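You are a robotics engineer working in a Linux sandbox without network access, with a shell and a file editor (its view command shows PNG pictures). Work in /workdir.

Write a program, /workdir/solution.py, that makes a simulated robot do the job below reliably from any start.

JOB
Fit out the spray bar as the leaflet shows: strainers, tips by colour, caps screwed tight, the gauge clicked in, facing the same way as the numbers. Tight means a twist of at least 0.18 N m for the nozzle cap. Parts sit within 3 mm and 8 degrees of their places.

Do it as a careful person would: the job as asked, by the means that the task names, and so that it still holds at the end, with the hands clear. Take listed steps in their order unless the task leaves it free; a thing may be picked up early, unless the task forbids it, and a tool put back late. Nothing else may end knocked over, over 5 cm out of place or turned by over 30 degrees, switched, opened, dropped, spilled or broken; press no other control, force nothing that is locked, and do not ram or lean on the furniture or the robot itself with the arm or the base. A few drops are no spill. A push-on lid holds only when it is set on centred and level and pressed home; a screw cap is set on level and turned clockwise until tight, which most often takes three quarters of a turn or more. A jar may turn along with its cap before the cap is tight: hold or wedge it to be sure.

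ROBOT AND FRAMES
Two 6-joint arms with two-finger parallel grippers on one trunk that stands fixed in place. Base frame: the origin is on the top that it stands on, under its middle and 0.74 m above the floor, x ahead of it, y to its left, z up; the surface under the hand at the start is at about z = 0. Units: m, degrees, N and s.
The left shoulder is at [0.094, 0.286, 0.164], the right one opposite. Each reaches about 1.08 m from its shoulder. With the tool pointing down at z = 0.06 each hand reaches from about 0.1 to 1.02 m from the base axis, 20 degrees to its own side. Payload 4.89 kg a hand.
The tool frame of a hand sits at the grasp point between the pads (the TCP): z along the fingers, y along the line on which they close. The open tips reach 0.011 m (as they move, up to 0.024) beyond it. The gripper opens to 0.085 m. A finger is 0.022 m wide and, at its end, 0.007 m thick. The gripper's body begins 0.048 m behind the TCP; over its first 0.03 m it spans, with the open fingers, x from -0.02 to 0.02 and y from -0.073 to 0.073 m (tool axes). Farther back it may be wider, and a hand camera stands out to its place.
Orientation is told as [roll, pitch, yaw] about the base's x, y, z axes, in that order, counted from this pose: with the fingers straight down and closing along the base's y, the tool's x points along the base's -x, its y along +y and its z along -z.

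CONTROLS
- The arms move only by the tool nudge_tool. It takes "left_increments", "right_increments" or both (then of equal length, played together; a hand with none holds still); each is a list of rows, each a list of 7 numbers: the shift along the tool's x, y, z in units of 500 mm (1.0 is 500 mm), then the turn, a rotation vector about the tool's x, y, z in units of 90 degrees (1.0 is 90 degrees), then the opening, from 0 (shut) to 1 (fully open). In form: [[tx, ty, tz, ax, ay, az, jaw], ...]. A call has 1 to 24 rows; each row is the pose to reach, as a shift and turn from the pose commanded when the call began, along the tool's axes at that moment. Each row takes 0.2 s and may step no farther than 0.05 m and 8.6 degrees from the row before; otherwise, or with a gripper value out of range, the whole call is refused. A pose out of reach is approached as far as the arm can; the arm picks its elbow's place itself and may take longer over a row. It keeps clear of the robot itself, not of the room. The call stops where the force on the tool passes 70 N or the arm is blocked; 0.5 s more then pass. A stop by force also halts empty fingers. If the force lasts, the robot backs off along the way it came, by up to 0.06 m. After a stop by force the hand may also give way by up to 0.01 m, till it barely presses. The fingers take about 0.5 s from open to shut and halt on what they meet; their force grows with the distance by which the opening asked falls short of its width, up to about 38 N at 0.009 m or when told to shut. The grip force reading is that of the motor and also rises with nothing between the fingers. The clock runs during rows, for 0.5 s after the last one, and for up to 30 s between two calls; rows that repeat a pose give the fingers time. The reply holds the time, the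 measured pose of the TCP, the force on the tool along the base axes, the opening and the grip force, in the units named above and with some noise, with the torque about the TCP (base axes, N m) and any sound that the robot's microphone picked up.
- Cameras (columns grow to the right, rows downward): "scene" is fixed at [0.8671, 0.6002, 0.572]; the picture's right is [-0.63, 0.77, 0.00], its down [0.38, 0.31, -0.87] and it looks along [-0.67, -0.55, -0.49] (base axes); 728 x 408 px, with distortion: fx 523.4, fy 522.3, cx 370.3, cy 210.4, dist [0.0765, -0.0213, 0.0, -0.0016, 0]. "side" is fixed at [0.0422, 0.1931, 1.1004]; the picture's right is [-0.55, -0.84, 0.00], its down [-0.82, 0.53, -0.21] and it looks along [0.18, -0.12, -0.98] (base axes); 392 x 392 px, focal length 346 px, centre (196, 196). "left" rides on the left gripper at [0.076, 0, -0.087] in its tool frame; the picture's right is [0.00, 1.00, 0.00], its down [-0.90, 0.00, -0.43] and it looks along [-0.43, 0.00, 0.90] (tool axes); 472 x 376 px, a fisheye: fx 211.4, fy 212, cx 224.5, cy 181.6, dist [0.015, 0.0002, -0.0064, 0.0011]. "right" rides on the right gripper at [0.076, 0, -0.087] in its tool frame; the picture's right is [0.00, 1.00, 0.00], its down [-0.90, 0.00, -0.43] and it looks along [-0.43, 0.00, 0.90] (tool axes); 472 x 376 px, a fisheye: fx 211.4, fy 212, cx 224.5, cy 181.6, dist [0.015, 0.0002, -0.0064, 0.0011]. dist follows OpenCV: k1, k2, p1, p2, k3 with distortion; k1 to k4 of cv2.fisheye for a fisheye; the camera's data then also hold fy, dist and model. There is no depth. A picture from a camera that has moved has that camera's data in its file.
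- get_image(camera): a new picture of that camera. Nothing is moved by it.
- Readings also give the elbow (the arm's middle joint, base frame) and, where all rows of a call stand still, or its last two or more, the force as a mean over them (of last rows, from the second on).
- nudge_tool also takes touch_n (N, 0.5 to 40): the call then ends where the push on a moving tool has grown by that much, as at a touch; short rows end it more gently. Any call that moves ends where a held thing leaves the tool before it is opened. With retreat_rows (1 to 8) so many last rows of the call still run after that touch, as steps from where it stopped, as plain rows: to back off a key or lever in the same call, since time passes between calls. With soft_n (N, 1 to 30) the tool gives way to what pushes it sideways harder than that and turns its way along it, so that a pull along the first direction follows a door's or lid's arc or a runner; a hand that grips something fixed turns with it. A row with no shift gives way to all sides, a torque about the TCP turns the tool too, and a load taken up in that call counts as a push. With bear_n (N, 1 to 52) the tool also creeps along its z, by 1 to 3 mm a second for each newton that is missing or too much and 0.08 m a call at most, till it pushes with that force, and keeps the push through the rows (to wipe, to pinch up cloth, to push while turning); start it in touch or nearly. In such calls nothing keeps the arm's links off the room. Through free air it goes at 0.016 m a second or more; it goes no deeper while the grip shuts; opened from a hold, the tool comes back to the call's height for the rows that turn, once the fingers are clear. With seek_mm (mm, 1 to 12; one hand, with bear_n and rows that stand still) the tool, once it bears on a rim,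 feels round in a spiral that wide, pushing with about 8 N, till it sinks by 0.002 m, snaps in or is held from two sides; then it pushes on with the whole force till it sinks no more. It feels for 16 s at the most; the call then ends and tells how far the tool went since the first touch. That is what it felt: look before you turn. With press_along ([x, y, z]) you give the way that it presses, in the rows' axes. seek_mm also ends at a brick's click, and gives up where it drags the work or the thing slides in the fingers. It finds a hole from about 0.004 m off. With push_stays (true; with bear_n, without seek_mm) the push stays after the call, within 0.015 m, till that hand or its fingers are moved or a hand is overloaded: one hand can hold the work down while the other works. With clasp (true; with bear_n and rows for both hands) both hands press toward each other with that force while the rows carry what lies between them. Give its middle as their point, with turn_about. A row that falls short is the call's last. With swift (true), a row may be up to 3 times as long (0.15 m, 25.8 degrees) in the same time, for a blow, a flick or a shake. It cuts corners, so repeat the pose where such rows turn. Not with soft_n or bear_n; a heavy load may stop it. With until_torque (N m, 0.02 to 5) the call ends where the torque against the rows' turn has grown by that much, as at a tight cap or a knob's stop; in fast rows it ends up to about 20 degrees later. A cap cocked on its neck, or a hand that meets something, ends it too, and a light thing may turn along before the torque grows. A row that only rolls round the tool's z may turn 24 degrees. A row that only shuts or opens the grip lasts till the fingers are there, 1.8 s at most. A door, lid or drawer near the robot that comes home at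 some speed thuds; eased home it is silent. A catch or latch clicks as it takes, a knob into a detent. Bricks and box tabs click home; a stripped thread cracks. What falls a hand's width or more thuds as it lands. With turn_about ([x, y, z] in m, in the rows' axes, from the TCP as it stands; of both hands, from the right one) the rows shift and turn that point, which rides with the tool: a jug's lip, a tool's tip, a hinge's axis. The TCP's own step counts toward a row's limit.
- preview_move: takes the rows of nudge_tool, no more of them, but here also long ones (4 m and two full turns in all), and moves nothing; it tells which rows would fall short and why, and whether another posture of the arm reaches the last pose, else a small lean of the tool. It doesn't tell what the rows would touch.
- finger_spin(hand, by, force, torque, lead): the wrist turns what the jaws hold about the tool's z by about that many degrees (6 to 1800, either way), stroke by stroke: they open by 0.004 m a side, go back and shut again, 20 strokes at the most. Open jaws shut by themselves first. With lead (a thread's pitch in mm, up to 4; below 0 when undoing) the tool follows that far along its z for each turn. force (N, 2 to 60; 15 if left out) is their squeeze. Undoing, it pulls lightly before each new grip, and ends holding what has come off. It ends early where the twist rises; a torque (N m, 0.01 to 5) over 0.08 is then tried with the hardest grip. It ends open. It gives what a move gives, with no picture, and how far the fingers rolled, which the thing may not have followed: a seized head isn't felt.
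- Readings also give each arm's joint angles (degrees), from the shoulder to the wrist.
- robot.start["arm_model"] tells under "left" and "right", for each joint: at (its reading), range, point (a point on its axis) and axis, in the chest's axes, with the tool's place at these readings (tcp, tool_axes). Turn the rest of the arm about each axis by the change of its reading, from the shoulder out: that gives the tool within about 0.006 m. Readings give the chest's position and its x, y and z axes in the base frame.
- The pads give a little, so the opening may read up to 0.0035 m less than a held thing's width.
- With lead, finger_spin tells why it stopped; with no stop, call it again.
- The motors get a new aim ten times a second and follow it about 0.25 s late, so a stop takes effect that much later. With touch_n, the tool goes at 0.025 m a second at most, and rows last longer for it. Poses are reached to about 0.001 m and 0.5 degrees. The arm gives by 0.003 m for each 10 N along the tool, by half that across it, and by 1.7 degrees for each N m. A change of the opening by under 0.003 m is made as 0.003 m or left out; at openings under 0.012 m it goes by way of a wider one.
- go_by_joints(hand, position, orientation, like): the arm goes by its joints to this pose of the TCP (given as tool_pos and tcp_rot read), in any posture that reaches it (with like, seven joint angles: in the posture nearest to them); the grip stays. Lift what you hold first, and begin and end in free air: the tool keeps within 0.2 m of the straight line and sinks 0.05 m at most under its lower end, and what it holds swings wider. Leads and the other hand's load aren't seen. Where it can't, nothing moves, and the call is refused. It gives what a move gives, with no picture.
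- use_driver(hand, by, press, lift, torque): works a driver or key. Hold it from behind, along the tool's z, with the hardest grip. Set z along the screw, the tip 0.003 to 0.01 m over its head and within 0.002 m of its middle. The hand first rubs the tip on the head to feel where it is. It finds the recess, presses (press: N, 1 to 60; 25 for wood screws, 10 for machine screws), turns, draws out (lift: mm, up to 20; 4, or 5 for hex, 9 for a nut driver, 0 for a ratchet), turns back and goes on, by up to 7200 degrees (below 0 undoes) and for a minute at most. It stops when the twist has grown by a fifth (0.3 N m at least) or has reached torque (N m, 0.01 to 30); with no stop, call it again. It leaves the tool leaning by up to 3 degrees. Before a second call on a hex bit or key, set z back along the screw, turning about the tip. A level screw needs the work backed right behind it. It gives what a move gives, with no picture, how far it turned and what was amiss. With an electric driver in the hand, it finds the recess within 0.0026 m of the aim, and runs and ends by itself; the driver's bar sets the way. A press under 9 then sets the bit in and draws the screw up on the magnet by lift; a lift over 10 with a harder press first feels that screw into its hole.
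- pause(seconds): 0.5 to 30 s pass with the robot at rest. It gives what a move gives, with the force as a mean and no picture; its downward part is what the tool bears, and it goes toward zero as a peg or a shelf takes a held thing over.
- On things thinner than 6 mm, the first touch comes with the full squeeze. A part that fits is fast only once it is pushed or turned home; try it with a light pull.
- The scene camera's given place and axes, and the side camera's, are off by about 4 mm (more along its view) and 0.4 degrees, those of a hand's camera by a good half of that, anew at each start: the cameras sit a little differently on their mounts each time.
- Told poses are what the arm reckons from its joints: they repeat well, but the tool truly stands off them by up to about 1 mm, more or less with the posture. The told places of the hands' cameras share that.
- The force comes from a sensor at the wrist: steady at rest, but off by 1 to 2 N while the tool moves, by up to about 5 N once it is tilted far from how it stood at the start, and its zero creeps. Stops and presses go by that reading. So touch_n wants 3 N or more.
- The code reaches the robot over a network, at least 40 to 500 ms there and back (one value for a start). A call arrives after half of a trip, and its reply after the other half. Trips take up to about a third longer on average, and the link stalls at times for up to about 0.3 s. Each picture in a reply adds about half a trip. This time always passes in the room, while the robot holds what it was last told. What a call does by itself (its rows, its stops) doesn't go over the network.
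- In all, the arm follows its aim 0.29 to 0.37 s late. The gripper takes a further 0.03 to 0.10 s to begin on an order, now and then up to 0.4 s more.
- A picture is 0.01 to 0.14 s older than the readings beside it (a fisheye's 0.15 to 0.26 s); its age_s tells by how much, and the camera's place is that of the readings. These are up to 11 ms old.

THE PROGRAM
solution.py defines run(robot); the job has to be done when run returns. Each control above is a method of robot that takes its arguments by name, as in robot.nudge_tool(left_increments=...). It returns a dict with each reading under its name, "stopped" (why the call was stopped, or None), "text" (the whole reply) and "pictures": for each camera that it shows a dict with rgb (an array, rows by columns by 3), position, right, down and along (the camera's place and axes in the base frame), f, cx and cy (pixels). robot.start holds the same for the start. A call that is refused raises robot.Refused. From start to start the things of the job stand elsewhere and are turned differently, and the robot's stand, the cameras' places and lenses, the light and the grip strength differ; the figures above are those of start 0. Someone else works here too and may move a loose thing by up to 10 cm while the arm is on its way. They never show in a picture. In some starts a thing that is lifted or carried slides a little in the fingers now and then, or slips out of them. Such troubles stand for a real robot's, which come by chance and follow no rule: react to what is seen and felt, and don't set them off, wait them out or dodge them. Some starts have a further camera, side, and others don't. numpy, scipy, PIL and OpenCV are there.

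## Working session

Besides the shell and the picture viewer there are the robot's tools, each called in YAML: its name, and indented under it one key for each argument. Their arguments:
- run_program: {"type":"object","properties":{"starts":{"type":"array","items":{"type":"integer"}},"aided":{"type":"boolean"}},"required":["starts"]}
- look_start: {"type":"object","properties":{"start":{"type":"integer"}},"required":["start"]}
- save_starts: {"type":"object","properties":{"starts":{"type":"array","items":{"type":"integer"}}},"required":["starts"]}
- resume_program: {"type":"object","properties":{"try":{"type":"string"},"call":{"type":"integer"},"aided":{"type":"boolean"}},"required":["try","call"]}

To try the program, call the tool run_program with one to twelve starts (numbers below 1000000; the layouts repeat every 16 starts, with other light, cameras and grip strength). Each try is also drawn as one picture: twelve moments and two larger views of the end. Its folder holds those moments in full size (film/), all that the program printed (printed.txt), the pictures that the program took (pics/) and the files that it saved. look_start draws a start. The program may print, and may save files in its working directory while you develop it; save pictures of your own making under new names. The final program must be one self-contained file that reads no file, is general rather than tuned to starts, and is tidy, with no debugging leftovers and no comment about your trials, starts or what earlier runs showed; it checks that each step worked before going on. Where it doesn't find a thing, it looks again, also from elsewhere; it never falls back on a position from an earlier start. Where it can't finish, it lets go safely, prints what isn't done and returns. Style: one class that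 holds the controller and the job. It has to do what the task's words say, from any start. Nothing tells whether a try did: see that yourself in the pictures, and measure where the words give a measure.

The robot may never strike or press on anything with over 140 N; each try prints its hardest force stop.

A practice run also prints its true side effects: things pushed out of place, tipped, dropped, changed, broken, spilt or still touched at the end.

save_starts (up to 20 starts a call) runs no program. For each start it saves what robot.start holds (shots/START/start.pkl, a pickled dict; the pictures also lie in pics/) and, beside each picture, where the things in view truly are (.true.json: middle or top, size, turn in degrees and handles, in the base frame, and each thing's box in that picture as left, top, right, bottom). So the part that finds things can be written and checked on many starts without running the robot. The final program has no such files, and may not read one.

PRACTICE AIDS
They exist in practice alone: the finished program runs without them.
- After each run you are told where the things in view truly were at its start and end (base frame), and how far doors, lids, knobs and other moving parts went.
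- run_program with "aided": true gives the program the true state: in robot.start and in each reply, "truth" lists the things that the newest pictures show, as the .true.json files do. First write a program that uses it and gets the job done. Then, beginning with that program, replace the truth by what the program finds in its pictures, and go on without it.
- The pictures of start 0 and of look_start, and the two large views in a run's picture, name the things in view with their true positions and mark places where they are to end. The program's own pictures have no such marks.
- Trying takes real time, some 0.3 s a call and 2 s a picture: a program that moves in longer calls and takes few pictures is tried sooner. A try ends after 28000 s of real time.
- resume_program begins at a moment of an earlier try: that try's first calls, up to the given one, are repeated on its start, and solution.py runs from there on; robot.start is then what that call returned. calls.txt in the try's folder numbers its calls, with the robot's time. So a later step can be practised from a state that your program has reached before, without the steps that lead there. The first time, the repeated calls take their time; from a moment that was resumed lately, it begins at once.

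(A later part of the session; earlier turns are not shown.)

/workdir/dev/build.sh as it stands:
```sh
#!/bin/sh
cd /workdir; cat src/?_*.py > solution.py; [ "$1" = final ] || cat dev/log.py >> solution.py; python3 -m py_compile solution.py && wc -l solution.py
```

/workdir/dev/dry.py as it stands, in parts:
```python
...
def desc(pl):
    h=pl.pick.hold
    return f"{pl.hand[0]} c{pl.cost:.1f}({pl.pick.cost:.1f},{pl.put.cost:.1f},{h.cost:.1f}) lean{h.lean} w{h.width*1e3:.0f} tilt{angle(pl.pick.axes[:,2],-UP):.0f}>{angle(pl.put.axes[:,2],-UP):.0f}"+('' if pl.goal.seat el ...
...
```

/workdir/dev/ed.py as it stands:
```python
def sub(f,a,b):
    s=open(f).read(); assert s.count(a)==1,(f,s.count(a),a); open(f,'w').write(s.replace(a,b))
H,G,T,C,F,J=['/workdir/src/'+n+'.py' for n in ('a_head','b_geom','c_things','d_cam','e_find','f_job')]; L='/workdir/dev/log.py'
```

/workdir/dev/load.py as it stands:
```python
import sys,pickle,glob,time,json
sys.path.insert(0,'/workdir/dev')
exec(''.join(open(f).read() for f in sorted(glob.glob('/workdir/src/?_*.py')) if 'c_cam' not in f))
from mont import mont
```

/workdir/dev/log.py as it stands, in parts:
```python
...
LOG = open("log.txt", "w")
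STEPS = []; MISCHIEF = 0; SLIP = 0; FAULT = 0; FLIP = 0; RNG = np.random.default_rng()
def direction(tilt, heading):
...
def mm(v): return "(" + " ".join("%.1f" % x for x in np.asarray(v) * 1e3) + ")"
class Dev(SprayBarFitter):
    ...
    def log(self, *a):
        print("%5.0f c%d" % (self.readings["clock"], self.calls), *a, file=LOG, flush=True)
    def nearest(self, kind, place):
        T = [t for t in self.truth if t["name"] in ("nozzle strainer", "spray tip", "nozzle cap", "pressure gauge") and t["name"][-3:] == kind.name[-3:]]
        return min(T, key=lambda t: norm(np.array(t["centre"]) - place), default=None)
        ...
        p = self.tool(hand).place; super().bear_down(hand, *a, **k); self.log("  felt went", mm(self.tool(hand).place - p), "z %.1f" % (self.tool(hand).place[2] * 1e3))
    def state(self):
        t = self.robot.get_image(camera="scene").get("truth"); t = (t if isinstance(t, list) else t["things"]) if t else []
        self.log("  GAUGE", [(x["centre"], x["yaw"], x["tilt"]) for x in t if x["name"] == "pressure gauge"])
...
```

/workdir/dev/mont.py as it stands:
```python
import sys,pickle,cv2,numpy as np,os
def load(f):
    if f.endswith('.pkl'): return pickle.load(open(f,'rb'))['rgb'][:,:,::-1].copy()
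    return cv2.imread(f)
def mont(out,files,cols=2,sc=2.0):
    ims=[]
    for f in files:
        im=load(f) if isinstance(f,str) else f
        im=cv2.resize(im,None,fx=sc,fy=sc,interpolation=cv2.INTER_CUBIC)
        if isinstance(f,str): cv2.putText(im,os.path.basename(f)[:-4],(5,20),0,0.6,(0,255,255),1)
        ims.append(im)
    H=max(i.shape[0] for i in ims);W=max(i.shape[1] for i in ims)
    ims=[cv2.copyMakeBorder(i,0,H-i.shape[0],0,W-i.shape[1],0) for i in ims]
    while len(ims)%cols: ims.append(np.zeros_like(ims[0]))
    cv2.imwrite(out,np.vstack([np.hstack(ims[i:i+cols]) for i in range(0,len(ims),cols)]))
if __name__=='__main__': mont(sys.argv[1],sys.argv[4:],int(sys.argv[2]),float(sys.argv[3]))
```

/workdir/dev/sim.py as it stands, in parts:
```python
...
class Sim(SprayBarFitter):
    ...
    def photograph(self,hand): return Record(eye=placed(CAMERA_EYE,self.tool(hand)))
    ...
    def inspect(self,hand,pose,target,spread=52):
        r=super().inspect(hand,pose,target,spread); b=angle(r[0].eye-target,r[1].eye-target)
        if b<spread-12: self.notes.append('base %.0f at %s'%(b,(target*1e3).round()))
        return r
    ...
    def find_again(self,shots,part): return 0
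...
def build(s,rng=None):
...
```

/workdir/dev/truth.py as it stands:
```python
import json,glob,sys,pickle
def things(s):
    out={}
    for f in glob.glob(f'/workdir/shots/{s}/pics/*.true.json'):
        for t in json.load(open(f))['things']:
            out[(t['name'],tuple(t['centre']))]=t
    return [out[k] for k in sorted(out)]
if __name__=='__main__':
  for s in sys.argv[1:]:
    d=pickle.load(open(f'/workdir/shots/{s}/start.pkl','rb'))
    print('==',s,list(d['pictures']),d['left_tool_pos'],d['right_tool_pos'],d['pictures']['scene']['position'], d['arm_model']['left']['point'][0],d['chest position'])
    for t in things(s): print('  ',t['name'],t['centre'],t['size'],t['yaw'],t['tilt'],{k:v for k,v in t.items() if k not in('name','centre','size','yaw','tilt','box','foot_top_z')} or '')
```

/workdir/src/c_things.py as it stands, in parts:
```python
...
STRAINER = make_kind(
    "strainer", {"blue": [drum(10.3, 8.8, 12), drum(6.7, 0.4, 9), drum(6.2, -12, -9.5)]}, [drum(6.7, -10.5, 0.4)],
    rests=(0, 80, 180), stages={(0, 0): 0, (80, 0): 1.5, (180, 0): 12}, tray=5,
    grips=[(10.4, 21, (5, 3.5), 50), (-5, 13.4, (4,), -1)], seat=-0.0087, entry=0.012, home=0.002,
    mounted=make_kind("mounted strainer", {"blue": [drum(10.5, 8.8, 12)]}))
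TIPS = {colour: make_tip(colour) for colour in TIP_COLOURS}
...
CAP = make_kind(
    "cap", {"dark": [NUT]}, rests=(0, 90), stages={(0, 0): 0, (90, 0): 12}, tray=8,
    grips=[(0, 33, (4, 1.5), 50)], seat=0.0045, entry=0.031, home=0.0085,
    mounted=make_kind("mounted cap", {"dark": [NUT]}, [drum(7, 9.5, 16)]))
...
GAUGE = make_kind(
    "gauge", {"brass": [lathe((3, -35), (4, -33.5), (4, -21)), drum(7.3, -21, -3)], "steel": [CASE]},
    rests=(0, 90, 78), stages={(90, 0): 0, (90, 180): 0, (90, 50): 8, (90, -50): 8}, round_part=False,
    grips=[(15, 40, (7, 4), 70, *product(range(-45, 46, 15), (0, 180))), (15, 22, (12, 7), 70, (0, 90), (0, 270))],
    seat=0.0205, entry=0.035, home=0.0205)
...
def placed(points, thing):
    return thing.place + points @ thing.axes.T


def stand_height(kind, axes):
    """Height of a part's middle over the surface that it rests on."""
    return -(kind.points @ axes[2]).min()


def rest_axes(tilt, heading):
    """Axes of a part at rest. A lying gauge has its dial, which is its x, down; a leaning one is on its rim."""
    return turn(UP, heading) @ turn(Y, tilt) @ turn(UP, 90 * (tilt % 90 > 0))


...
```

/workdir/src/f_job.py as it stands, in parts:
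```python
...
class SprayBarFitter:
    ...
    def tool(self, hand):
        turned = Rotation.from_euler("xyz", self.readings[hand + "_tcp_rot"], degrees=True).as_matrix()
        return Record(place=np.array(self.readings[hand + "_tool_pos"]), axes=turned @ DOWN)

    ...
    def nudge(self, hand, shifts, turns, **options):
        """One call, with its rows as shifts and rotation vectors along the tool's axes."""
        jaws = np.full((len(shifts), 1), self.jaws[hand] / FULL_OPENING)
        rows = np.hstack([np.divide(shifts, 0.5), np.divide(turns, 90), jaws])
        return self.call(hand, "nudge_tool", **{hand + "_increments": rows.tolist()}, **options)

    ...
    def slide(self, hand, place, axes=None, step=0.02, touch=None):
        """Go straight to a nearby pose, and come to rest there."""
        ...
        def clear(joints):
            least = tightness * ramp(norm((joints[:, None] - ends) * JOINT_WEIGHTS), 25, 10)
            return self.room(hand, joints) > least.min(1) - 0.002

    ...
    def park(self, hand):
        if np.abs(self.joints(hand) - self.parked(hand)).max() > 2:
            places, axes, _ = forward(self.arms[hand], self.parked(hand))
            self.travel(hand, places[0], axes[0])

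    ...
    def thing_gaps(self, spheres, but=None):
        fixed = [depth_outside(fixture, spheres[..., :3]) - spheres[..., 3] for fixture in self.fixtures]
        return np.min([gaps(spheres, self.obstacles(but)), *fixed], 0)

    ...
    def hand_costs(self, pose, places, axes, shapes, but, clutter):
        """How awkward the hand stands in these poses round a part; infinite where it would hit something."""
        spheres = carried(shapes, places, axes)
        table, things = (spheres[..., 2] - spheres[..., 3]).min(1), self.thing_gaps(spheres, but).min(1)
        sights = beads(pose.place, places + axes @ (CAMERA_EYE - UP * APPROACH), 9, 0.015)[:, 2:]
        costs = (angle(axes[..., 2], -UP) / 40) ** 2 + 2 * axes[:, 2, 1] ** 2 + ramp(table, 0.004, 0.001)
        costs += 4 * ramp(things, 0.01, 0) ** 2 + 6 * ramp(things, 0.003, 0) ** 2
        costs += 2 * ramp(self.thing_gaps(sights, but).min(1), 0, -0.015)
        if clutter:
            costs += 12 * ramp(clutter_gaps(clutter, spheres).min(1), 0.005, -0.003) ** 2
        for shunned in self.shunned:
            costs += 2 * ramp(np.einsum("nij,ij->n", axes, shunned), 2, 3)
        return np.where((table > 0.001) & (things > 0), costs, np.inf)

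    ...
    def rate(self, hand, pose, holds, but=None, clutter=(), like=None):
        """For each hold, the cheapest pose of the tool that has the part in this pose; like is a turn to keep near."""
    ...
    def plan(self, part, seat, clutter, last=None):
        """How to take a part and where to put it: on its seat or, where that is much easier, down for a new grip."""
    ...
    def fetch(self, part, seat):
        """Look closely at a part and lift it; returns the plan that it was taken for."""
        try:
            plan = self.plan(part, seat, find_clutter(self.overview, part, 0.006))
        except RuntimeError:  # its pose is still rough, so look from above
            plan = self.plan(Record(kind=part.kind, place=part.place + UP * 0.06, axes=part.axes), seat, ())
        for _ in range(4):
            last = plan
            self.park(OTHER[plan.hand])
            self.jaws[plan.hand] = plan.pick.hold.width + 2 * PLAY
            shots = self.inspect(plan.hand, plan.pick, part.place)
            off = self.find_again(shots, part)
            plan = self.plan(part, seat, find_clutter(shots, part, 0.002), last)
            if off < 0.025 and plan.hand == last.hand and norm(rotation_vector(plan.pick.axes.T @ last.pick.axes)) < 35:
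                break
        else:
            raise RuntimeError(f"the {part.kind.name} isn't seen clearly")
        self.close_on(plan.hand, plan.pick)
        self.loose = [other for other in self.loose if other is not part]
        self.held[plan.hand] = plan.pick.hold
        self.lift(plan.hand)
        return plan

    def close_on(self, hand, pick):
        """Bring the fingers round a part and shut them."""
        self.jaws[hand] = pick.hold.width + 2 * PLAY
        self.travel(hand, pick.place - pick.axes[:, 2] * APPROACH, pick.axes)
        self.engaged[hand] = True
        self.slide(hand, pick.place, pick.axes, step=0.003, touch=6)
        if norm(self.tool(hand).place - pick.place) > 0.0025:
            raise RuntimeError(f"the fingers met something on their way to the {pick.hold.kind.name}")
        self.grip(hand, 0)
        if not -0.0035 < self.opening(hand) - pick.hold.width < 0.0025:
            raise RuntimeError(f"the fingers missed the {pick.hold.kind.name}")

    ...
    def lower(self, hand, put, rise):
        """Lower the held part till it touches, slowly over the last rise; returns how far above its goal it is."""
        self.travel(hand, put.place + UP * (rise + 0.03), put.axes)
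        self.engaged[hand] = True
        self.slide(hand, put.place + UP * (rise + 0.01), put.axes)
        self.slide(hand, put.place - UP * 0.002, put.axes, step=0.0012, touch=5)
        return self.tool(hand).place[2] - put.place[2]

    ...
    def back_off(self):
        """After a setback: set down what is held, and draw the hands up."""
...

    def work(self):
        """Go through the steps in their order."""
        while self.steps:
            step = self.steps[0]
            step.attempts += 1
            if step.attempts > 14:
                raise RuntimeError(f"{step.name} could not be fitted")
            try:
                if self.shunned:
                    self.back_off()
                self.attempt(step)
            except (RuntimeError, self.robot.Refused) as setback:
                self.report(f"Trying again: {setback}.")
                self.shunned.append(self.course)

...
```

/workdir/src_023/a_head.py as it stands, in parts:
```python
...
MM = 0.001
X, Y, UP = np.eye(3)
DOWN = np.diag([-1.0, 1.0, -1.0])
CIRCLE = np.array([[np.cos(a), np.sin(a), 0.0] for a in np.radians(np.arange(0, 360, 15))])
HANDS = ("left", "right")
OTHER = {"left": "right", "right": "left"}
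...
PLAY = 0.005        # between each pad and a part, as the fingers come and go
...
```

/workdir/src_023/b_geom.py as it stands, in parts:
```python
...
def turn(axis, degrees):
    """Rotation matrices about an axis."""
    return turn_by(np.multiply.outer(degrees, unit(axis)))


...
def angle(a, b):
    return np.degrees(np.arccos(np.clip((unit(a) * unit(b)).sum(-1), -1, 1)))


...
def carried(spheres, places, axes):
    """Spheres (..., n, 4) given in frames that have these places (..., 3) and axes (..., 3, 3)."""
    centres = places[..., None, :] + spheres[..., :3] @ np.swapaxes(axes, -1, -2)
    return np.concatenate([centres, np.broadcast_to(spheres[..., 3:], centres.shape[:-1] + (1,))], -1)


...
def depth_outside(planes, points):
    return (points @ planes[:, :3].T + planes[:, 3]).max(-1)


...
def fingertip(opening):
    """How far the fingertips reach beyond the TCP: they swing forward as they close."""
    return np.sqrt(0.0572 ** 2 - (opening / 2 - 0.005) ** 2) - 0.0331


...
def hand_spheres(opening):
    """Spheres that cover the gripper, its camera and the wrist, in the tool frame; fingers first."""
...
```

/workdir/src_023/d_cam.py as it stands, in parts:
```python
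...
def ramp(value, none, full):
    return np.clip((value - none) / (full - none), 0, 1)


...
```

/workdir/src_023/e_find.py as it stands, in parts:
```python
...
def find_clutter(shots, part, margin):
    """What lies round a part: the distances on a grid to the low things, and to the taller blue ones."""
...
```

```bash
cd /workdir && export OMP_NUM_THREADS=1; tail -5 /tmp/s0.txt | cut -c1-150; cat dev/offl.py; cat dev/t10.py | head -40; tail -8 dev/sim.py; diff -r src src_023 | grep -v "^[<>]"
```

```text
     gauge: Trying again: test slip.
== 6 rows 1812 t 27
     base 35 at [211. 419.  12.]
     gauge [ 335 -318   11] r c6.9(2.3,3.5,1.1) lean-40 w40 tilt50>42
     gauge: Trying again: test slip.
exec(open('/workdir/dev/load.py').read())
st=pickle.load(open('/workdir/shots/0/start.pkl','rb'))
ARMS={h:read_arm(st['arm_model'][h],np.array(st['chest position'])) for h in HANDS}
LENS=make_lens(st['pictures']['left'])
def tool_of(last,h): return Record(place=np.array(last[h+'_tool_pos']),axes=Rotation.from_euler('xyz',last[h+'_tcp_rot'],degrees=True).as_matrix()@DOWN)
def mk(p,h,off=np.zeros(3),solids=()):
    last=p['last']; tool=tool_of(last,h); op=last[h+'_opening']
    lens=make_lens(p)
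    shot=Record(lens=lens,eye=placed(CAMERA_EYE+off,tool),axes=tool.axes@CAMERA_AXES,tool=tool,opening=op,rgb=p['rgb'])
    shot.sight=(lens.sight@shot.axes.T).astype(np.float32)
    hs=hand_spheres(op).copy(); hs[:,:3]=placed(hs[:,:3],tool)
    shot.hand=lens.outside|np.isfinite(np.min([solid_distance(shot,solid(placed(c,tool))) for c in gripper_pieces(op)],0))
    sp=[POST+[0,0,0,0.02]]
    for k in HANDS:
        t=tool_of(last,k); g=arm_spheres(ARMS[k],inverse(ARMS[k],t.place,t.axes),hand_spheres(last[k+'_opening']))
        sp+=[x[0] for x in (g[1:] if k==h else g)]
    shot.depth=np.min([sphere_distance(shot,np.vstack(sp))]+[solid_distance(shot,s) for s in solids],0)
    g=shot.eye[:2]-shot.sight[...,:2]*(shot.eye[2]/np.minimum(shot.sight[...,2:],-1e-3))
    table=((g>TABLE_LOW)&(g<TABLE_HIGH)).all(-1)&~shot.hand&np.isinf(shot.depth)
    shot.layers=split_layers(p['rgb'],np.median(p['rgb'][table],0).astype(np.float32))
    return shot
def ld(f): return pickle.load(open(f,'rb'))
def draw(shot,pts,im=None,col=(0,255,255),sc=1):
    if im is None: im=cv2.resize(shot.rgb[:,:,::-1],None,fx=sc,fy=sc,interpolation=cv2.INTER_CUBIC)
    for u,v in project(shot,np.reshape(pts,(-1,3))): cv2.circle(im,(int(((u+.5)*sc-.5)*16),int(((v+.5)*sc-.5)*16)),10,col,-1,cv2.LINE_AA,4)
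    return im

def scene_solids(lf,bar):
    return [solid(placed(LEAFLET,lf),0.003)]+[solid(placed(b,bar),0.001) for b in (BAR_BODY,*BAR_FEET,*BAR_INLET)]+[solid(placed(drum(12,50,76)+Y*y,bar)) for y in NECK_PLACES+(0,)]
def panel(shot,kind,part,half=None,n=200):
    c=project(shot,part.place); r=int((kind.reach+0.008)/norm(part.place-shot.eye)*212*1.15)+2
    x0,y0=int(c[0])-r,int(c[1])-r; sc=n/(2*r)
    M=np.array([[sc,0,-(x0-.5)*sc-.5],[0,sc,-(y0-.5)*sc-.5]])
    im=cv2.warpAffine(shot.rgb[:,:,::-1].copy(),M,(n,n),flags=cv2.INTER_CUBIC)
    al=np.zeros(shot.rgb.shape,np.uint8)
    for i,pn in enumerate(kind.paints): al[...,1+i]=shot.layers[pn]*255
    al[...,0]=shot.hand*160+np.isfinite(shot.depth)*90
    al=cv2.warpAffine(al,M,(n,n),flags=cv2.INTER_LINEAR)
    for pn,pc in kind.pieces:
        if pn:
            uv=project(shot,placed(pc,part))@M[:,:2].T+M[:,2]; h=cv2.convexHull((uv*16).astype(np.int32))
            cv2.polylines(al,[h],True,(255,255,255),1,cv2.LINE_AA,4)
    return np.hstack([im,al])
OFF0={'left':np.array([-2.1,2.5,3.0])*MM,'right':np.array([-0.9,-1.2,3.9])*MM}
exec(open('/workdir/dev/dry.py').read().split("if __name__")[0])
def fake(J,hand,q,op=0.054):
    P,A,_=forward(J.arms[hand],np.reshape(q,(1,6))); r=dict(J.readings)
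    r[hand+'_tool_pos']=P[0].tolist(); r[hand+'_tcp_rot']=Rotation.from_matrix(A[0]@DOWN).as_euler('xyz',degrees=True).tolist(); r[hand+'_joint angles']=np.insert(np.ravel(q),2,0).tolist(); r[hand+'_opening']=op; J.readings=r
if __name__=='__main__':
    J=setup(1); G=[p for p in J.loose if p.kind is GAUGE][0]; J.loose=[G]
    fake(J,'left',J.parked('left')); fake(J,'right',inverse(J.arms['right'],[0.3,-0.06,0.14],DOWN))
    def follow(hand,places,axes,touch=None):
        q=inverse(J.arms[hand],places[-1],axes[-1]); print('follow',len(places),q.round(),J.room(hand,q).round(4)); fake(J,hand,q)
    J.follow=follow; J.photograph=lambda h:None; J.develop=lambda p:None
    pl=J.plan(G,J.seats[4],find_clutter(J.overview,G,0.006)); print(desc(pl),inverse(J.arms['right'],pl.pick.place,pl.pick.axes).round())
    J.inspect('right',pl.pick,G.place)
if __name__=='__main__':
  for s in map(int,sys.argv[1:]):
    t0=time.time(); J=build(s)
    try: J.work()
    except RuntimeError as e: J.notes.append('STOP '+str(e))
    try: [J.park(h) for h in HANDS]
    except RuntimeError as e: J.notes.append('PARK '+str(e))
    print('==',s,'rows',J.rows,'t %.0f'%(time.time()-t0)); [print('    ',n) for n in J.notes]; sys.stdout.flush()
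diff -r src/c_things.py src_023/c_things.py
63c63
---
diff -r src/f_job.py src_023/f_job.py
512c512
---
519,523c519
---
539,552d534
554,555c536,537
---
557,560c539,544
---
563,568c547,549
---
576,600d556
662c618
---
```

```bash
cd /workdir && export OMP_NUM_THREADS=1; pgrep -af sim.py; cat /tmp/s0.txt | tail -3; cat dev/dry.py | head -40; cat > /tmp/d2.py <<'E'
import sys; sys.argv=['x']
exec(open('/workdir/dev/sim.py').read().split("if __name__=='__main__':\n  for s")[0])
J=build(2)
for p in J.loose: print(p.kind.name,(p.place*1e3).round(),round(angle(p.axes[:,2],UP)),round(p.match,2))
E
python3 /tmp/d2.py
```

```text
     gauge [ 539 -324   11] r c9.5(1.6,0.9,1.6) lean-70 w40 tilt20>20 STAGE [ 0.41 -0.16  0.01] t90
     base 25 at [ 405. -165.   11.]
     gauge: Trying again: test slip.
exec(open('/workdir/dev/offl.py').read())
from truth import things
def truth_part(t):
    n=t['name']; kind={'nozzle strainer':STRAINER,'spray tip':TIPS['red'],'nozzle cap':CAP,'pressure gauge':GAUGE}.get(n)
    if not kind: return None
    tl=t['tilt'] if t['tilt']>3 else 0
    ax=turn(UP,t['yaw']-90)@turn(Y,tl)
    if kind is GAUGE and tl==0: ax=turn(UP,t['yaw']-90)
    c=np.array(t['centre'],float); c[2]=max(c[2]-0.0005,stand_height(kind,ax))
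    return Record(kind=kind,place=c,axes=ax,tilt=tl)
def setup(s):
    offs,lf,bar=pickle.load(open(f'data/s{s}/scene.pk','rb'))
    shots=[mk(ld(f'data/s{s}/{h}{k}.pkl'),h,offs[h]) for h in HANDS for k in (0,1)]
    bar=find_bar(shots)
    J=SprayBarFitter(Record(start=st)); J.floor=0.035
    J.overview=[mk(ld(f'data/s{s}/{h}{k}.pkl'),h,offs[h],scene_solids(lf,bar)) for h in HANDS for k in (0,1)]
    J.fixtures=[solid(placed(LEAFLET,lf),0.003)]+[solid(placed(b,bar),0.001) for b in (BAR_BODY,*BAR_FEET,*BAR_INLET)]
    for y in NECK_PLACES+(0,):
        p=placed(np.array([0,y,NECK_TOP]),bar); J.seats.append(Record(place=p,axes=bar.axes@turn(UP,180),spheres=np.array([[*(p-UP*0.008),0.0135]])))
    J.loose=[p for p in map(truth_part,things(s)) if p]
    for i,p in enumerate(J.loose):
        if p.kind.round and p.tilt:
            q=max((locate(J.overview,k,placed(k.middle,p),[min(k.rests,key=lambda t:abs(t-p.tilt))]) for k in (TIPS.values() if 'tip' in p.kind.name else [p.kind])),key=lambda f:f.match)
            h=np.degrees(np.arctan2(q.axes[1,2],q.axes[0,2])); p.axes=rest_axes(p.tilt,h)
    if s==6:
        for p in J.loose:
            if p.kind is GAUGE: p.axes=p.axes@turn(UP,180)
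    return J
def desc(pl):
    h=pl.pick.hold
    return f"{pl.hand[0]} c{pl.cost:.1f}({pl.pick.cost:.1f},{pl.put.cost:.1f},{h.cost:.1f}) lean{h.lean} w{h.width*1e3:.0f} tilt{angle(pl.pick.axes[:,2],-UP):.0f}>{angle(pl.put.axes[:,2],-UP):.0f}"+('' if pl.goal.seat else f" STAGE {pl.goal.place.round(2)} t{angle(pl.goal.axes[:,2],UP):.0f}")
if __name__=='__main__':
  for s in map(int,sys.argv[1:]):
    t0=time.time(); J=setup(s); print('==',s,'setup %.1f'%(time.time()-t0),J.seats[4].place.round(3),np.array(J.free_spots())[:,:2].round(2).tolist()); t0=time.time(); n={}
    for kind in (STRAINER,TIPS['red'],CAP,GAUGE):
        for i,p in enumerate([p for p in J.loose if p.kind is kind]):
            seat=J.seats[4 if kind is GAUGE else i]; t1=time.time()
            try:
                pl=J.plan(p,seat,find_clutter(J.overview,p,0.004)); d=desc(pl)
                if pl.cost>4.5 or kind is GAUGE: print('  ',kind.name,(p.place*1e3).round().astype(int),p.tilt,d,'%.1fs'%(time.time()-t1))Traceback (most recent call last):
  File "/tmp/d2.py", line 4, in <module>
    for p in J.loose: print(p.kind.name,(p.place*1e3).round(),round(angle(p.axes[:,2],UP)),round(p.match,2))
                                                                                                 ^^^^^^^
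AttributeError: 'types.SimpleNamespace' object has no attribute 'match'
```

```bash
cd /workdir && export OMP_NUM_THREADS=1; cat dev/load.py; cat > /tmp/d2.py <<'E'
import sys; sys.argv=['x']
exec(open('/workdir/dev/sim.py').read().split("if __name__=='__main__':\n  for s")[0])
J=build(2)
for p in J.loose:
    if 'tip' in p.kind.name:
        print(p.kind.name,(p.place*1e3).round(),round(angle(p.axes[:,2],UP)),p.axes[:,2].round(2), J.thing_gaps(carried(p.kind.spheres,p.place,p.axes),p).min())
        try: print(desc(J.plan(p,J.seats[2],())))
        except Exception as e: print(e)
print(J.seats[0].place)
E
python3 /tmp/d2.py; grep -A14 "== green tip 3 try 0" runs/023_start98/log.txt | cut -c1-170;  grep -A30 "== green tip" runs/023_start98/log.txt | grep "==\|SETB\|plan" | cut -c1-150 | head -20
```

```text
import sys,pickle,glob,time,json
sys.path.insert(0,'/workdir/dev')
exec(''.join(open(f).read() for f in sorted(glob.glob('/workdir/src/?_*.py')) if 'c_cam' not in f))
from mont import mont
yellow tip [227. 328.  12.] 0 [0. 0. 1.] 0.12145915210828384
l c3.5(1.8,0.6,1.1) lean30 w13 tilt30>30
green tip [275.  95.  12.] 0 [0. 0. 1.] 0.001843806666666654
no grip reaches the green tip
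red tip [356. 266.  12.] 0 [0. 0. 1.] 0.09699672280118904
l c0.5(0.4,0.1,0.0) lean10 w13 tilt10>10
red tip [381. 150.  12.] 0 [0. 0. 1.] 0.09469129666666667
l c0.1(0.1,0.0,0.0) lean0 w13 tilt0>0
[0.25170288 0.03507495 0.0745    ]
  403 c166 == green tip 3 try 0 real 746
  403 c166   plan left c17.4(11.3 0.1 1.0) lean30 w21 tilt 30>11 STAGE (380.0 -110.0 11.4) t41
  410 c170   inspect p45-46 [[-10, -101, -59], [-11, 80, -58]] base 55
  410 c170   locate green tip (275.2 93.7 12.0) t0 h0 m0.98 
  410 c170   plan left c8.7(6.6 0.3 1.8) lean20 w13 tilt 20>20 
  420 c173   closed op 12.8 off (-0.3 -0.3 -0.2)
  434 c179   inspect p47-48 [[-11, -40, -59], [-12, 40, -60]] base 24
  434 c179   held d (0.0 -0.0 0.0) turn [0. 0. 0.] m0.98 tilt 0.1 
  434 c179   upright mounted strainer (249.9 -95.1 65.1) m0.94 d (0.0 0.3 -0.7) 
  442 c182   lowered short -0.2 F [0.0, 0.3, 4.8]
  452 c188   inspect p49-50 [[-13, 60, -59], [-13, -120, -59]] base 51
  452 c188   upright mounted tip (250.2 -95.5 84.2) m0.96 d (0.3 -0.4 0.4) 
  452 c188 == red tip 4 try 0 real 832
  452 c188   plan left c0.1(0.1 0.0 0.0) lean0 w13 tilt 0>0 
  468 c194   inspect p51-52 [[-15, 81, -60], [-16, -101, -59]] base 52
  403 c166 == green tip 3 try 0 real 746
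  403 c166   plan left c17.4(11.3 0.1 1.0) lean30 w21 tilt 30>11 STAGE (380.0 -110.0 11.4) t41
  410 c170   plan left c8.7(6.6 0.3 1.8) lean20 w13 tilt 20>20 
  452 c188 == red tip 4 try 0 real 832
  452 c188   plan left c0.1(0.1 0.0 0.0) lean0 w13 tilt 0>0 
  468 c194   plan left c0.1(0.1 0.0 0.0) lean0 w13 tilt 0>0 
  478 c197 !! SETBACK the fingers missed the red tip.
  482 c199 == red tip 4 try 1 real 873
  482 c199   plan left c0.1(0.1 0.0 0.0) lean0 w13 tilt 0>0 
  490 c203   plan left c4.4(2.8 0.6 1.1) lean30 w13 tilt 20>30 
  497 c207   plan left c2.7(1.0 0.6 1.1) lean30 w13 tilt 20>30 
```

```bash
cd /workdir && export OMP_NUM_THREADS=1; grep -n "def working_shape" -B1 -A8 src/b_geom.py; grep -ln "no grip reaches" runs/0[12]*/log.txt; grep -n "def solid" -A14 src/b_geom.py; grep -n "def depth_outside" -A6 src/b_geom.py; grep -l "list_pinches\|wall" dev/t*.py
```

```text
191-@cache
192:def working_shape(width):
193-    """The hand's spheres as it comes over a part of this width, and those of its fingertips once they hold it."""
194-    return np.vstack([hand_spheres(width + 2 * PLAY), hand_spheres(width)[[0, 2, 11, 13]]])
runs/013_start31/log.txt
runs/014_start32/log.txt
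runs/014_start34/log.txt
runs/020_start68/log.txt
runs/022_start90/log.txt
runs/022_start94/log.txt
65:def solid(corners, margin=0.0):
66-    """The bounding planes (normal, offset) of the convex body with these corners, grown by a margin."""
67-    return np.unique(ConvexHull(corners).equations.round(6), axis=0) - [0, 0, 0, margin]
68-
69-
70-def depth_outside(planes, points):
71-    return (points @ planes[:, :3].T + planes[:, 3]).max(-1)
72-
73-
74-# ---------------------------------------------------------------- arm and gripper
75-
76-def read_arm(model, chest):
77-    """Link lengths of a six-joint arm whose second, third and fourth axes are parallel."""
78-    point, axis = np.array(model["point"]) + chest, np.array(model["axis"])
79-    side = np.sign(axis[0, 2])
70:def depth_outside(planes, points):
71-    return (points @ planes[:, :3].T + planes[:, 3]).max(-1)
72-
73-
74-# ---------------------------------------------------------------- arm and gripper
75-
76-def read_arm(model, chest):
```

```bash
cd /workdir && export OMP_NUM_THREADS=1; cat > dev/t60.py <<'E'
# parts close beside the bar: how much leeway do they need
import sys; A=sys.argv[1:]; sys.argv=['x']
exec(open('/workdir/dev/sim.py').read().split("if __name__=='__main__':\n  for s")[0])
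J=build(int(A[0])); rng=np.random.default_rng(int(A[0]))
F0=J.fixtures; S0=[s.spheres for s in J.seats]
def need(p,seat):
    for l in (0,1,2,3,4,6):
        J.fixtures=[f+[0,0,0,l*MM] for f in F0]
        try: pl=J.plan(p,seat,()); return l,desc(pl)
        except RuntimeError: pass
        finally: J.fixtures=F0
    return 99,''
if A[0]=='2':
    p=[p for p in J.loose if p.kind.name=='green tip'][0]; print(need(p,J.seats[2]))
c=J.seats[4].place
for n in range(int(A[1])):
    kind=[STRAINER,TIPS['red'],CAP][n%3]
    while True:
        tilt=rng.choice(kind.rests[:2] if kind is not CAP else [0]); ax=rest_axes(tilt,rng.uniform(0,360))
        p=Record(kind=kind,axes=ax,place=np.array([c[0]+rng.uniform(-.07,.07),c[1]+rng.uniform(-.06,.37),stand_height(kind,ax)]),tries=0)
        g=min(depth_outside(f,placed(kind.points,p)).min() for f in F0)+0.001
        if 0<g<0.008: break
    J.loose=[p]; l,d=need(p,J.seats[1]); print(kind.name,tilt,((p.place-c)[:2]*1e3).round(),'gap %.0f'%(g*1e3),'need',l,d[:60],flush=True)
E
(timeout 500 python3 dev/t60.py 0 45 > /tmp/n0.txt 2>&1 &); timeout 500 python3 dev/t60.py 2 45 > /tmp/n2.txt 2>&1; sleep 20; head -1 /tmp/n2.txt; cat /tmp/n0.txt /tmp/n2.txt | grep -o "need [0-9]*" | sort | uniq -c; cat /tmp/n0.txt /tmp/n2.txt | grep -v "need 0"
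```

```text
(1, 'l c10.7(8.7,0.3,1.8) lean20 w13 tilt20>20')
     81 need 0
      3 need 1
      2 need 2
      4 need 6
red tip 0 [-15. 316.] gap 3 need 6 r c13.7(11.6,0.3,1.8) lean20 w13 tilt20>20
cap 0 [-36. 187.] gap 2 need 1 l c9.8(7.8,0.3,1.8) lean-20 w33 tilt20>20
strainer 80 [-31.  95.] gap 5 need 6 l c19.7(7.2,0.9,5.1) lean60 w29 tilt12>12 STAGE [0.41 0.12 0
cap 0 [-38.   2.] gap 2 need 6 r c10.1(8.9,0.1,1.1) lean-10 w33 tilt10>10
cap 0 [-36.  67.] gap 2 need 1 l c9.5(7.5,0.3,1.8) lean-20 w33 tilt20>20
(1, 'l c10.7(8.7,0.3,1.8) lean20 w13 tilt20>20')
red tip 0 [ 32. 200.] gap 1 need 2 r c11.1(9.2,0.1,1.8) lean-10 w13 tilt10>10
strainer 80 [32. 60.] gap 1 need 6 l c24.7(11.0,0.7,6.5) lean280 w29 tilt8>8 STAGE [ 0.38 -0.09
strainer 80 [ 27. -18.] gap 1 need 2 r c23.6(10.5,0.5,6.1) lean300 w29 tilt6>12 STAGE [ 0.38 -0.1
red tip 0 [ 35. 247.] gap 1 need 1 l c10.9(9.1,0.0,1.8) lean0 w13 tilt0>0
```

```bash
cd /workdir && export OMP_NUM_THREADS=1; cp -r src src_026; sed -n 1,64p src/b_geom.py; python3 - <<'E'
exec(open('dev/ed.py').read())
sub(J,'''6 * ramp(things, 0.003, 0) ** 2
''','''6 * ramp(things, 0.003, 0) ** 2 + 15 * ramp(things, 0, -MM)
''')
sub(J,'(table > 0.001) & (things > 0)','(table > 0.001) & (things > -0.0015)')
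sub(J,'''            plan = self.plan(part, seat, find_clutter(shots, part, 0.002), last)
''','''            try:
                plan = self.plan(part, seat, find_clutter(shots, part, 0.002), last)
            except RuntimeError:
                self.drag_out(part)
                raise
''')
sub(J,'''    def close_on(self, hand, pick):
''','''    def drag_out(self, part):
        """Draw a part that no grip reaches into the open, with the shut fingertips pressed lightly on its top."""
        points = placed(part.kind.points, part)
        crown = Record(kind=CAP, place=points[points[:, 2] > points[:, 2].max() - MM].mean(0), axes=np.eye(3))
        options = [(hand, pose) for hand in HANDS for pose in self.rate(hand, crown, PRESSES, part)]
        if options:
            hand, pose = min(options, key=lambda option: option[1].cost + option[1].hold.cost)
            ways = np.linspace(0.002 * CIRCLE, 0.03 * CIRCLE, 15)
            swept = [self.thing_gaps(carried(spheres, thing.place + ways, thing.axes), part).min(2)
                     for spheres, thing in ((part.kind.spheres, part), (hand_spheres(0), pose))]
            way = ways[:, np.minimum(swept, 0.015).sum((0, 1)).argmax()]
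            self.park(OTHER[hand])
            self.jaws[hand] = 0
            self.lower(hand, pose, 0)
            axes = self.tool(hand).axes
            self.nudge(hand, way @ axes, np.zeros(way.shape), bear_n=4, press_along=(-axes[2]).tolist())
            part.place, part.tries = part.place + way[-1], 0

    def close_on(self, hand, pick):
''')
s=open(T).read()
s+='''

# The ways to press on a point with the shut fingertips, as holds of no width.
PRESSES = [Record(place=np.array([aside, 0, fingertip(0)]), axes=(turn(axis, lean) @ DOWN).T, width=-2 * PLAY,
                  cost=abs(aside) / 0.005)
           for axis, lean, aside in product(CIRCLE[::3], (0, 10, 20, 30, 40), (0, -0.007, 0.007))]
'''
open(T,'w').write(s)
E
cat > dev/t61.py <<'E'
# parts close beside the bar: is there a grip or a drag
import sys; A=sys.argv[1:]; sys.argv=['x']
exec(open('/workdir/dev/sim.py').read().split("if __name__=='__main__':\n  for s")[0])
J=build(int(A[0])); rng=np.random.default_rng(int(A[0])); F0=J.fixtures
c=J.seats[4].place; log=[]
J.lower=lambda h,p,r:log.append((h,round(p.cost,1),p.axes[:,2].round(2),round(abs(p.axes[0,1]),1)))
J.nudge=lambda *a,**k:None; J.park=lambda h:None
for n in range(int(A[1])):
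    kind=[STRAINER,TIPS['red'],CAP,GAUGE][n%4]
    while True:
        tilt=rng.choice({CAP.name:[0],GAUGE.name:[90]}.get(kind.name,kind.rests)); ax=rest_axes(tilt,rng.uniform(0,360))
        p=Record(kind=kind,axes=ax,place=np.array([c[0]+rng.uniform(-.08,.08),c[1]+rng.uniform(-.06,.37),stand_height(kind,ax)]),tries=0)
        g=min(depth_outside(f,placed(kind.points,p)).min() for f in F0)+0.001
        if 0<g<0.003: break
    J.loose=[p]; p0=p.place
    try: pl=J.plan(p,J.seats[4 if kind is GAUGE else 1],()); print('grip' if pl.pick.cost<12 else 'tight',flush=True); continue
    except RuntimeError: pass
    log.clear(); J.drag_out(p)
    try: d=desc(J.plan(p,J.seats[4 if kind is GAUGE else 1],()))[:40]
    except RuntimeError: d='NONE'
    print('drag' if log else 'stuck',kind.name,tilt,((p0-c)[:2]*1e3).round(),log,((p.place-p0)[:2]*1e3).round(),d,flush=True)
E
(timeout 500 python3 dev/t61.py 0 100 > /tmp/n0.txt 2>&1 &); timeout 500 python3 dev/t61.py 2 100 > /tmp/n2.txt 2>&1; sleep 20; cat /tmp/n0.txt /tmp/n2.txt | cut -d' ' -f1 | sort | uniq -c; cat /tmp/n0.txt /tmp/n2.txt | grep -v "^grip\|^tight"
```

```text
# ---------------------------------------------------------------- geometry

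def unit(v):
    v = np.asarray(v, float)
    return v / (np.linalg.norm(v, axis=-1, keepdims=True) + 1e-12)


def norm(v):
    return np.linalg.norm(v, axis=-1)


def turn(axis, degrees):
    """Rotation matrices about an axis."""
    return turn_by(np.multiply.outer(degrees, unit(axis)))


def turn_by(vector):
    """Rotation matrices for rotation vectors."""
    return Rotation.from_rotvec(vector, degrees=True).as_matrix()


def rotation_vector(matrix):
    return Rotation.from_matrix(matrix).as_rotvec(degrees=True)


def angle(a, b):
    return np.degrees(np.arccos(np.clip((unit(a) * unit(b)).sum(-1), -1, 1)))


def frame(z, y=None):
    """Right-handed axes (as columns) with this z, and y as near as possible to the given one."""
    z = unit(z)
    if y is None:
        y = Y if abs(z[1]) < 0.9 else X
    x = unit(np.cross(y, z))
    return np.array([x, np.cross(z, x), z]).T


def box(low, high):
    return np.array(list(product(*zip(low, high))), float)


def beads(a, b, count, radius):
    """Spheres (x, y, z, r) in a row from a to b; a and b may be arrays of points."""
    a, b = np.asarray(a, float)[..., None, :], np.asarray(b, float)[..., None, :]
    centres = a + (b - a) * np.linspace(0, 1, count)[:, None]
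    return np.concatenate([centres, np.full(centres.shape[:-1] + (1,), radius)], -1)


def gaps(spheres, others):
    """Distance from each of spheres (..., n, 4) to the nearest of others (..., m, 4)."""
    a, b = spheres[..., :3], others[..., :3]
    squares = (a * a).sum(-1)[..., None] + (b * b).sum(-1)[..., None, :] - 2 * a @ np.swapaxes(b, -1, -2)
    return (np.sqrt(np.maximum(squares, 0)) - others[..., None, :, 3]).min(-1) - spheres[..., 3]


def carried(spheres, places, axes):
    """Spheres (..., n, 4) given in frames that have these places (..., 3) and axes (..., 3, 3)."""
    centres = places[..., None, :] + spheres[..., :3] @ np.swapaxes(axes, -1, -2)
    return np.concatenate([centres, np.broadcast_to(spheres[..., 3:], centres.shape[:-1] + (1,))], -1)


     14 drag
    173 grip
      4 stuck
      9 tight
drag strainer 180 [-17. 323.] [('right', np.float64(6.6), array([ 0.56,  0.32, -0.77]), np.float64(0.5))] [-30.   0.] l c12.2(1.7,3.0,1.0) lean140 w13 tilt40>
drag strainer 80 [30. 93.] [('left', np.float64(1.1), array([-0.5 ,  0.  , -0.87]), np.float64(0.0))] [30.  0.] r c3.2(2.2,0.6,0.3) lean-30 w21 tilt50>3
drag gauge 90 [ 41. 127.] [('left', np.float64(0.2), array([-0.17,  0.  , -0.98]), np.float64(0.0))] [30.  0.] r c6.4(1.8,3.0,1.6) lean-40 w40 tilt50>5
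drag strainer 180 [-16. 324.] [('right', np.float64(16.9), array([ 0.56,  0.32, -0.77]), np.float64(0.5))] [-30.   0.] l c12.3(1.7,3.0,1.0) lean140 w13 tilt40>
drag gauge 90 [ 37. 173.] [('left', np.float64(0.1), array([-0.12,  0.12, -0.98]), np.float64(0.0))] [ 21. -21.] r c5.1(1.4,2.5,1.2) lean-50 w40 tilt40>5
stuck red tip 108 [  2. 323.] [] [0. 0.] NONE
drag gauge 90 [41. 81.] [('left', np.float64(0.0), array([ 0.,  0., -1.]), np.float64(0.0))] [26. 15.] l c4.2(1.2,1.8,1.2) lean-50 w40 tilt40>5
stuck red tip 41 [ 11. 315.] [] [0. 0.] NONE
drag strainer 0 [ 23. 320.] [('right', np.float64(2.8), array([-0.5 ,  0.  , -0.87]), np.float64(0.6))] [29. -8.] l c0.1(0.1,0.1,0.0) lean10 w21 tilt10>10
drag red tip 41 [-17. 325.] [('right', np.float64(6.8), array([ 0.64, -0.  , -0.77]), np.float64(0.5))] [-30.   0.] l c2.9(1.8,0.1,1.0) lean-10 w13 tilt35>1
drag gauge 90 [ 45. 300.] [('left', np.float64(1.3), array([-0.48,  0.13, -0.87]), np.float64(0.3))] [30.  0.] r c7.8(3.5,2.7,1.6) lean-30 w40 tilt60>5
drag red tip 108 [-32.  -3.] [('right', np.float64(3.3), array([ 0.13, -0.48, -0.87]), np.float64(0.2))] [-26. -15.] r c14.3(3.7,0.3,0.3) lean120 w21 tilt12>
drag gauge 90 [-40. 107.] [('left', np.float64(0.1), array([ 0.17, -0.  , -0.98]), np.float64(0.0))] [-30.   0.] r c6.6(2.7,2.5,1.3) lean-40 w40 tilt50>4
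stuck red tip 108 [  1. 317.] [] [0. 0.] NONE
stuck red tip 108 [  2. 320.] [] [0. 0.] NONE
drag strainer 80 [-26. 287.] [('right', np.float64(0.7), array([ 0.34, -0.  , -0.94]), np.float64(0.0))] [-30.   0.] l c8.1(1.6,0.0,0.0) lean80 w21 tilt0>0 S
drag gauge 90 [-34. 305.] [('right', np.float64(0.3), array([ 0.17,  0.04, -0.98]), np.float64(0.3))] [-30.   0.] l c7.0(1.0,0.1,1.0) lean-100 w40 tilt10>
drag red tip 108 [-32.  -6.] [('right', np.float64(3.4), array([ 0.13, -0.48, -0.87]), np.float64(0.2))] [-26. -15.] r c16.7(5.2,0.5,1.0) lean-80 w21 tilt32>
```

```bash
cd /workdir && python3 - <<'E'
exec(open('dev/ed.py').read())
sub(L,'''    def state(self):''','''    def work(self):
        if not DRAG: return super().work()
        for part in list(self.loose):
            try:
                plan = self.plan(part, self.seats[4 if part.kind is GAUGE else 1], ()); self.park(OTHER[plan.hand]); self.jaws[plan.hand] = 0.04
                self.find_again(self.inspect(plan.hand, plan.pick, part.place), part)
                t0, p0, tilt = self.nearest(part.kind, part.place), part.place, angle(part.axes[:, 2], UP); lower = self.lower; used = []
                self.lower = lambda h, p, r: (used.append((h, p)), lower(h, p, r))[1]
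                self.drag_out(part); del self.lower; h, p = used[0]; F = self.readings[h + "_wrist_force"]; dz = self.tool(h).place - p.place; self.back_off()
                self.slide(h, self.tool(h).place + UP * 0.05); self.robot.pause(seconds=2.0); self.photograph(h); t1 = self.nearest(part.kind, part.place)
                self.log("DRAG", part.kind.name, "t%.0f" % tilt, "lean %.0f" % angle(p.axes[:, 2], -UP), "way", mm(part.place - p0), "tool", mm(dz), "true", mm(np.array(t1["centre"]) - t0["centre"]), "t", t1["tilt"], F)
            except Exception as e: self.log("DRAG failed", part.kind.name, traceback.format_exc()[-200:]); self.back_off()
    def state(self):''')
sub(L,'SLIP = 0;','SLIP = 0; DRAG = 1;')
E
dev/build.sh
```

```text
1682 solution.py
```

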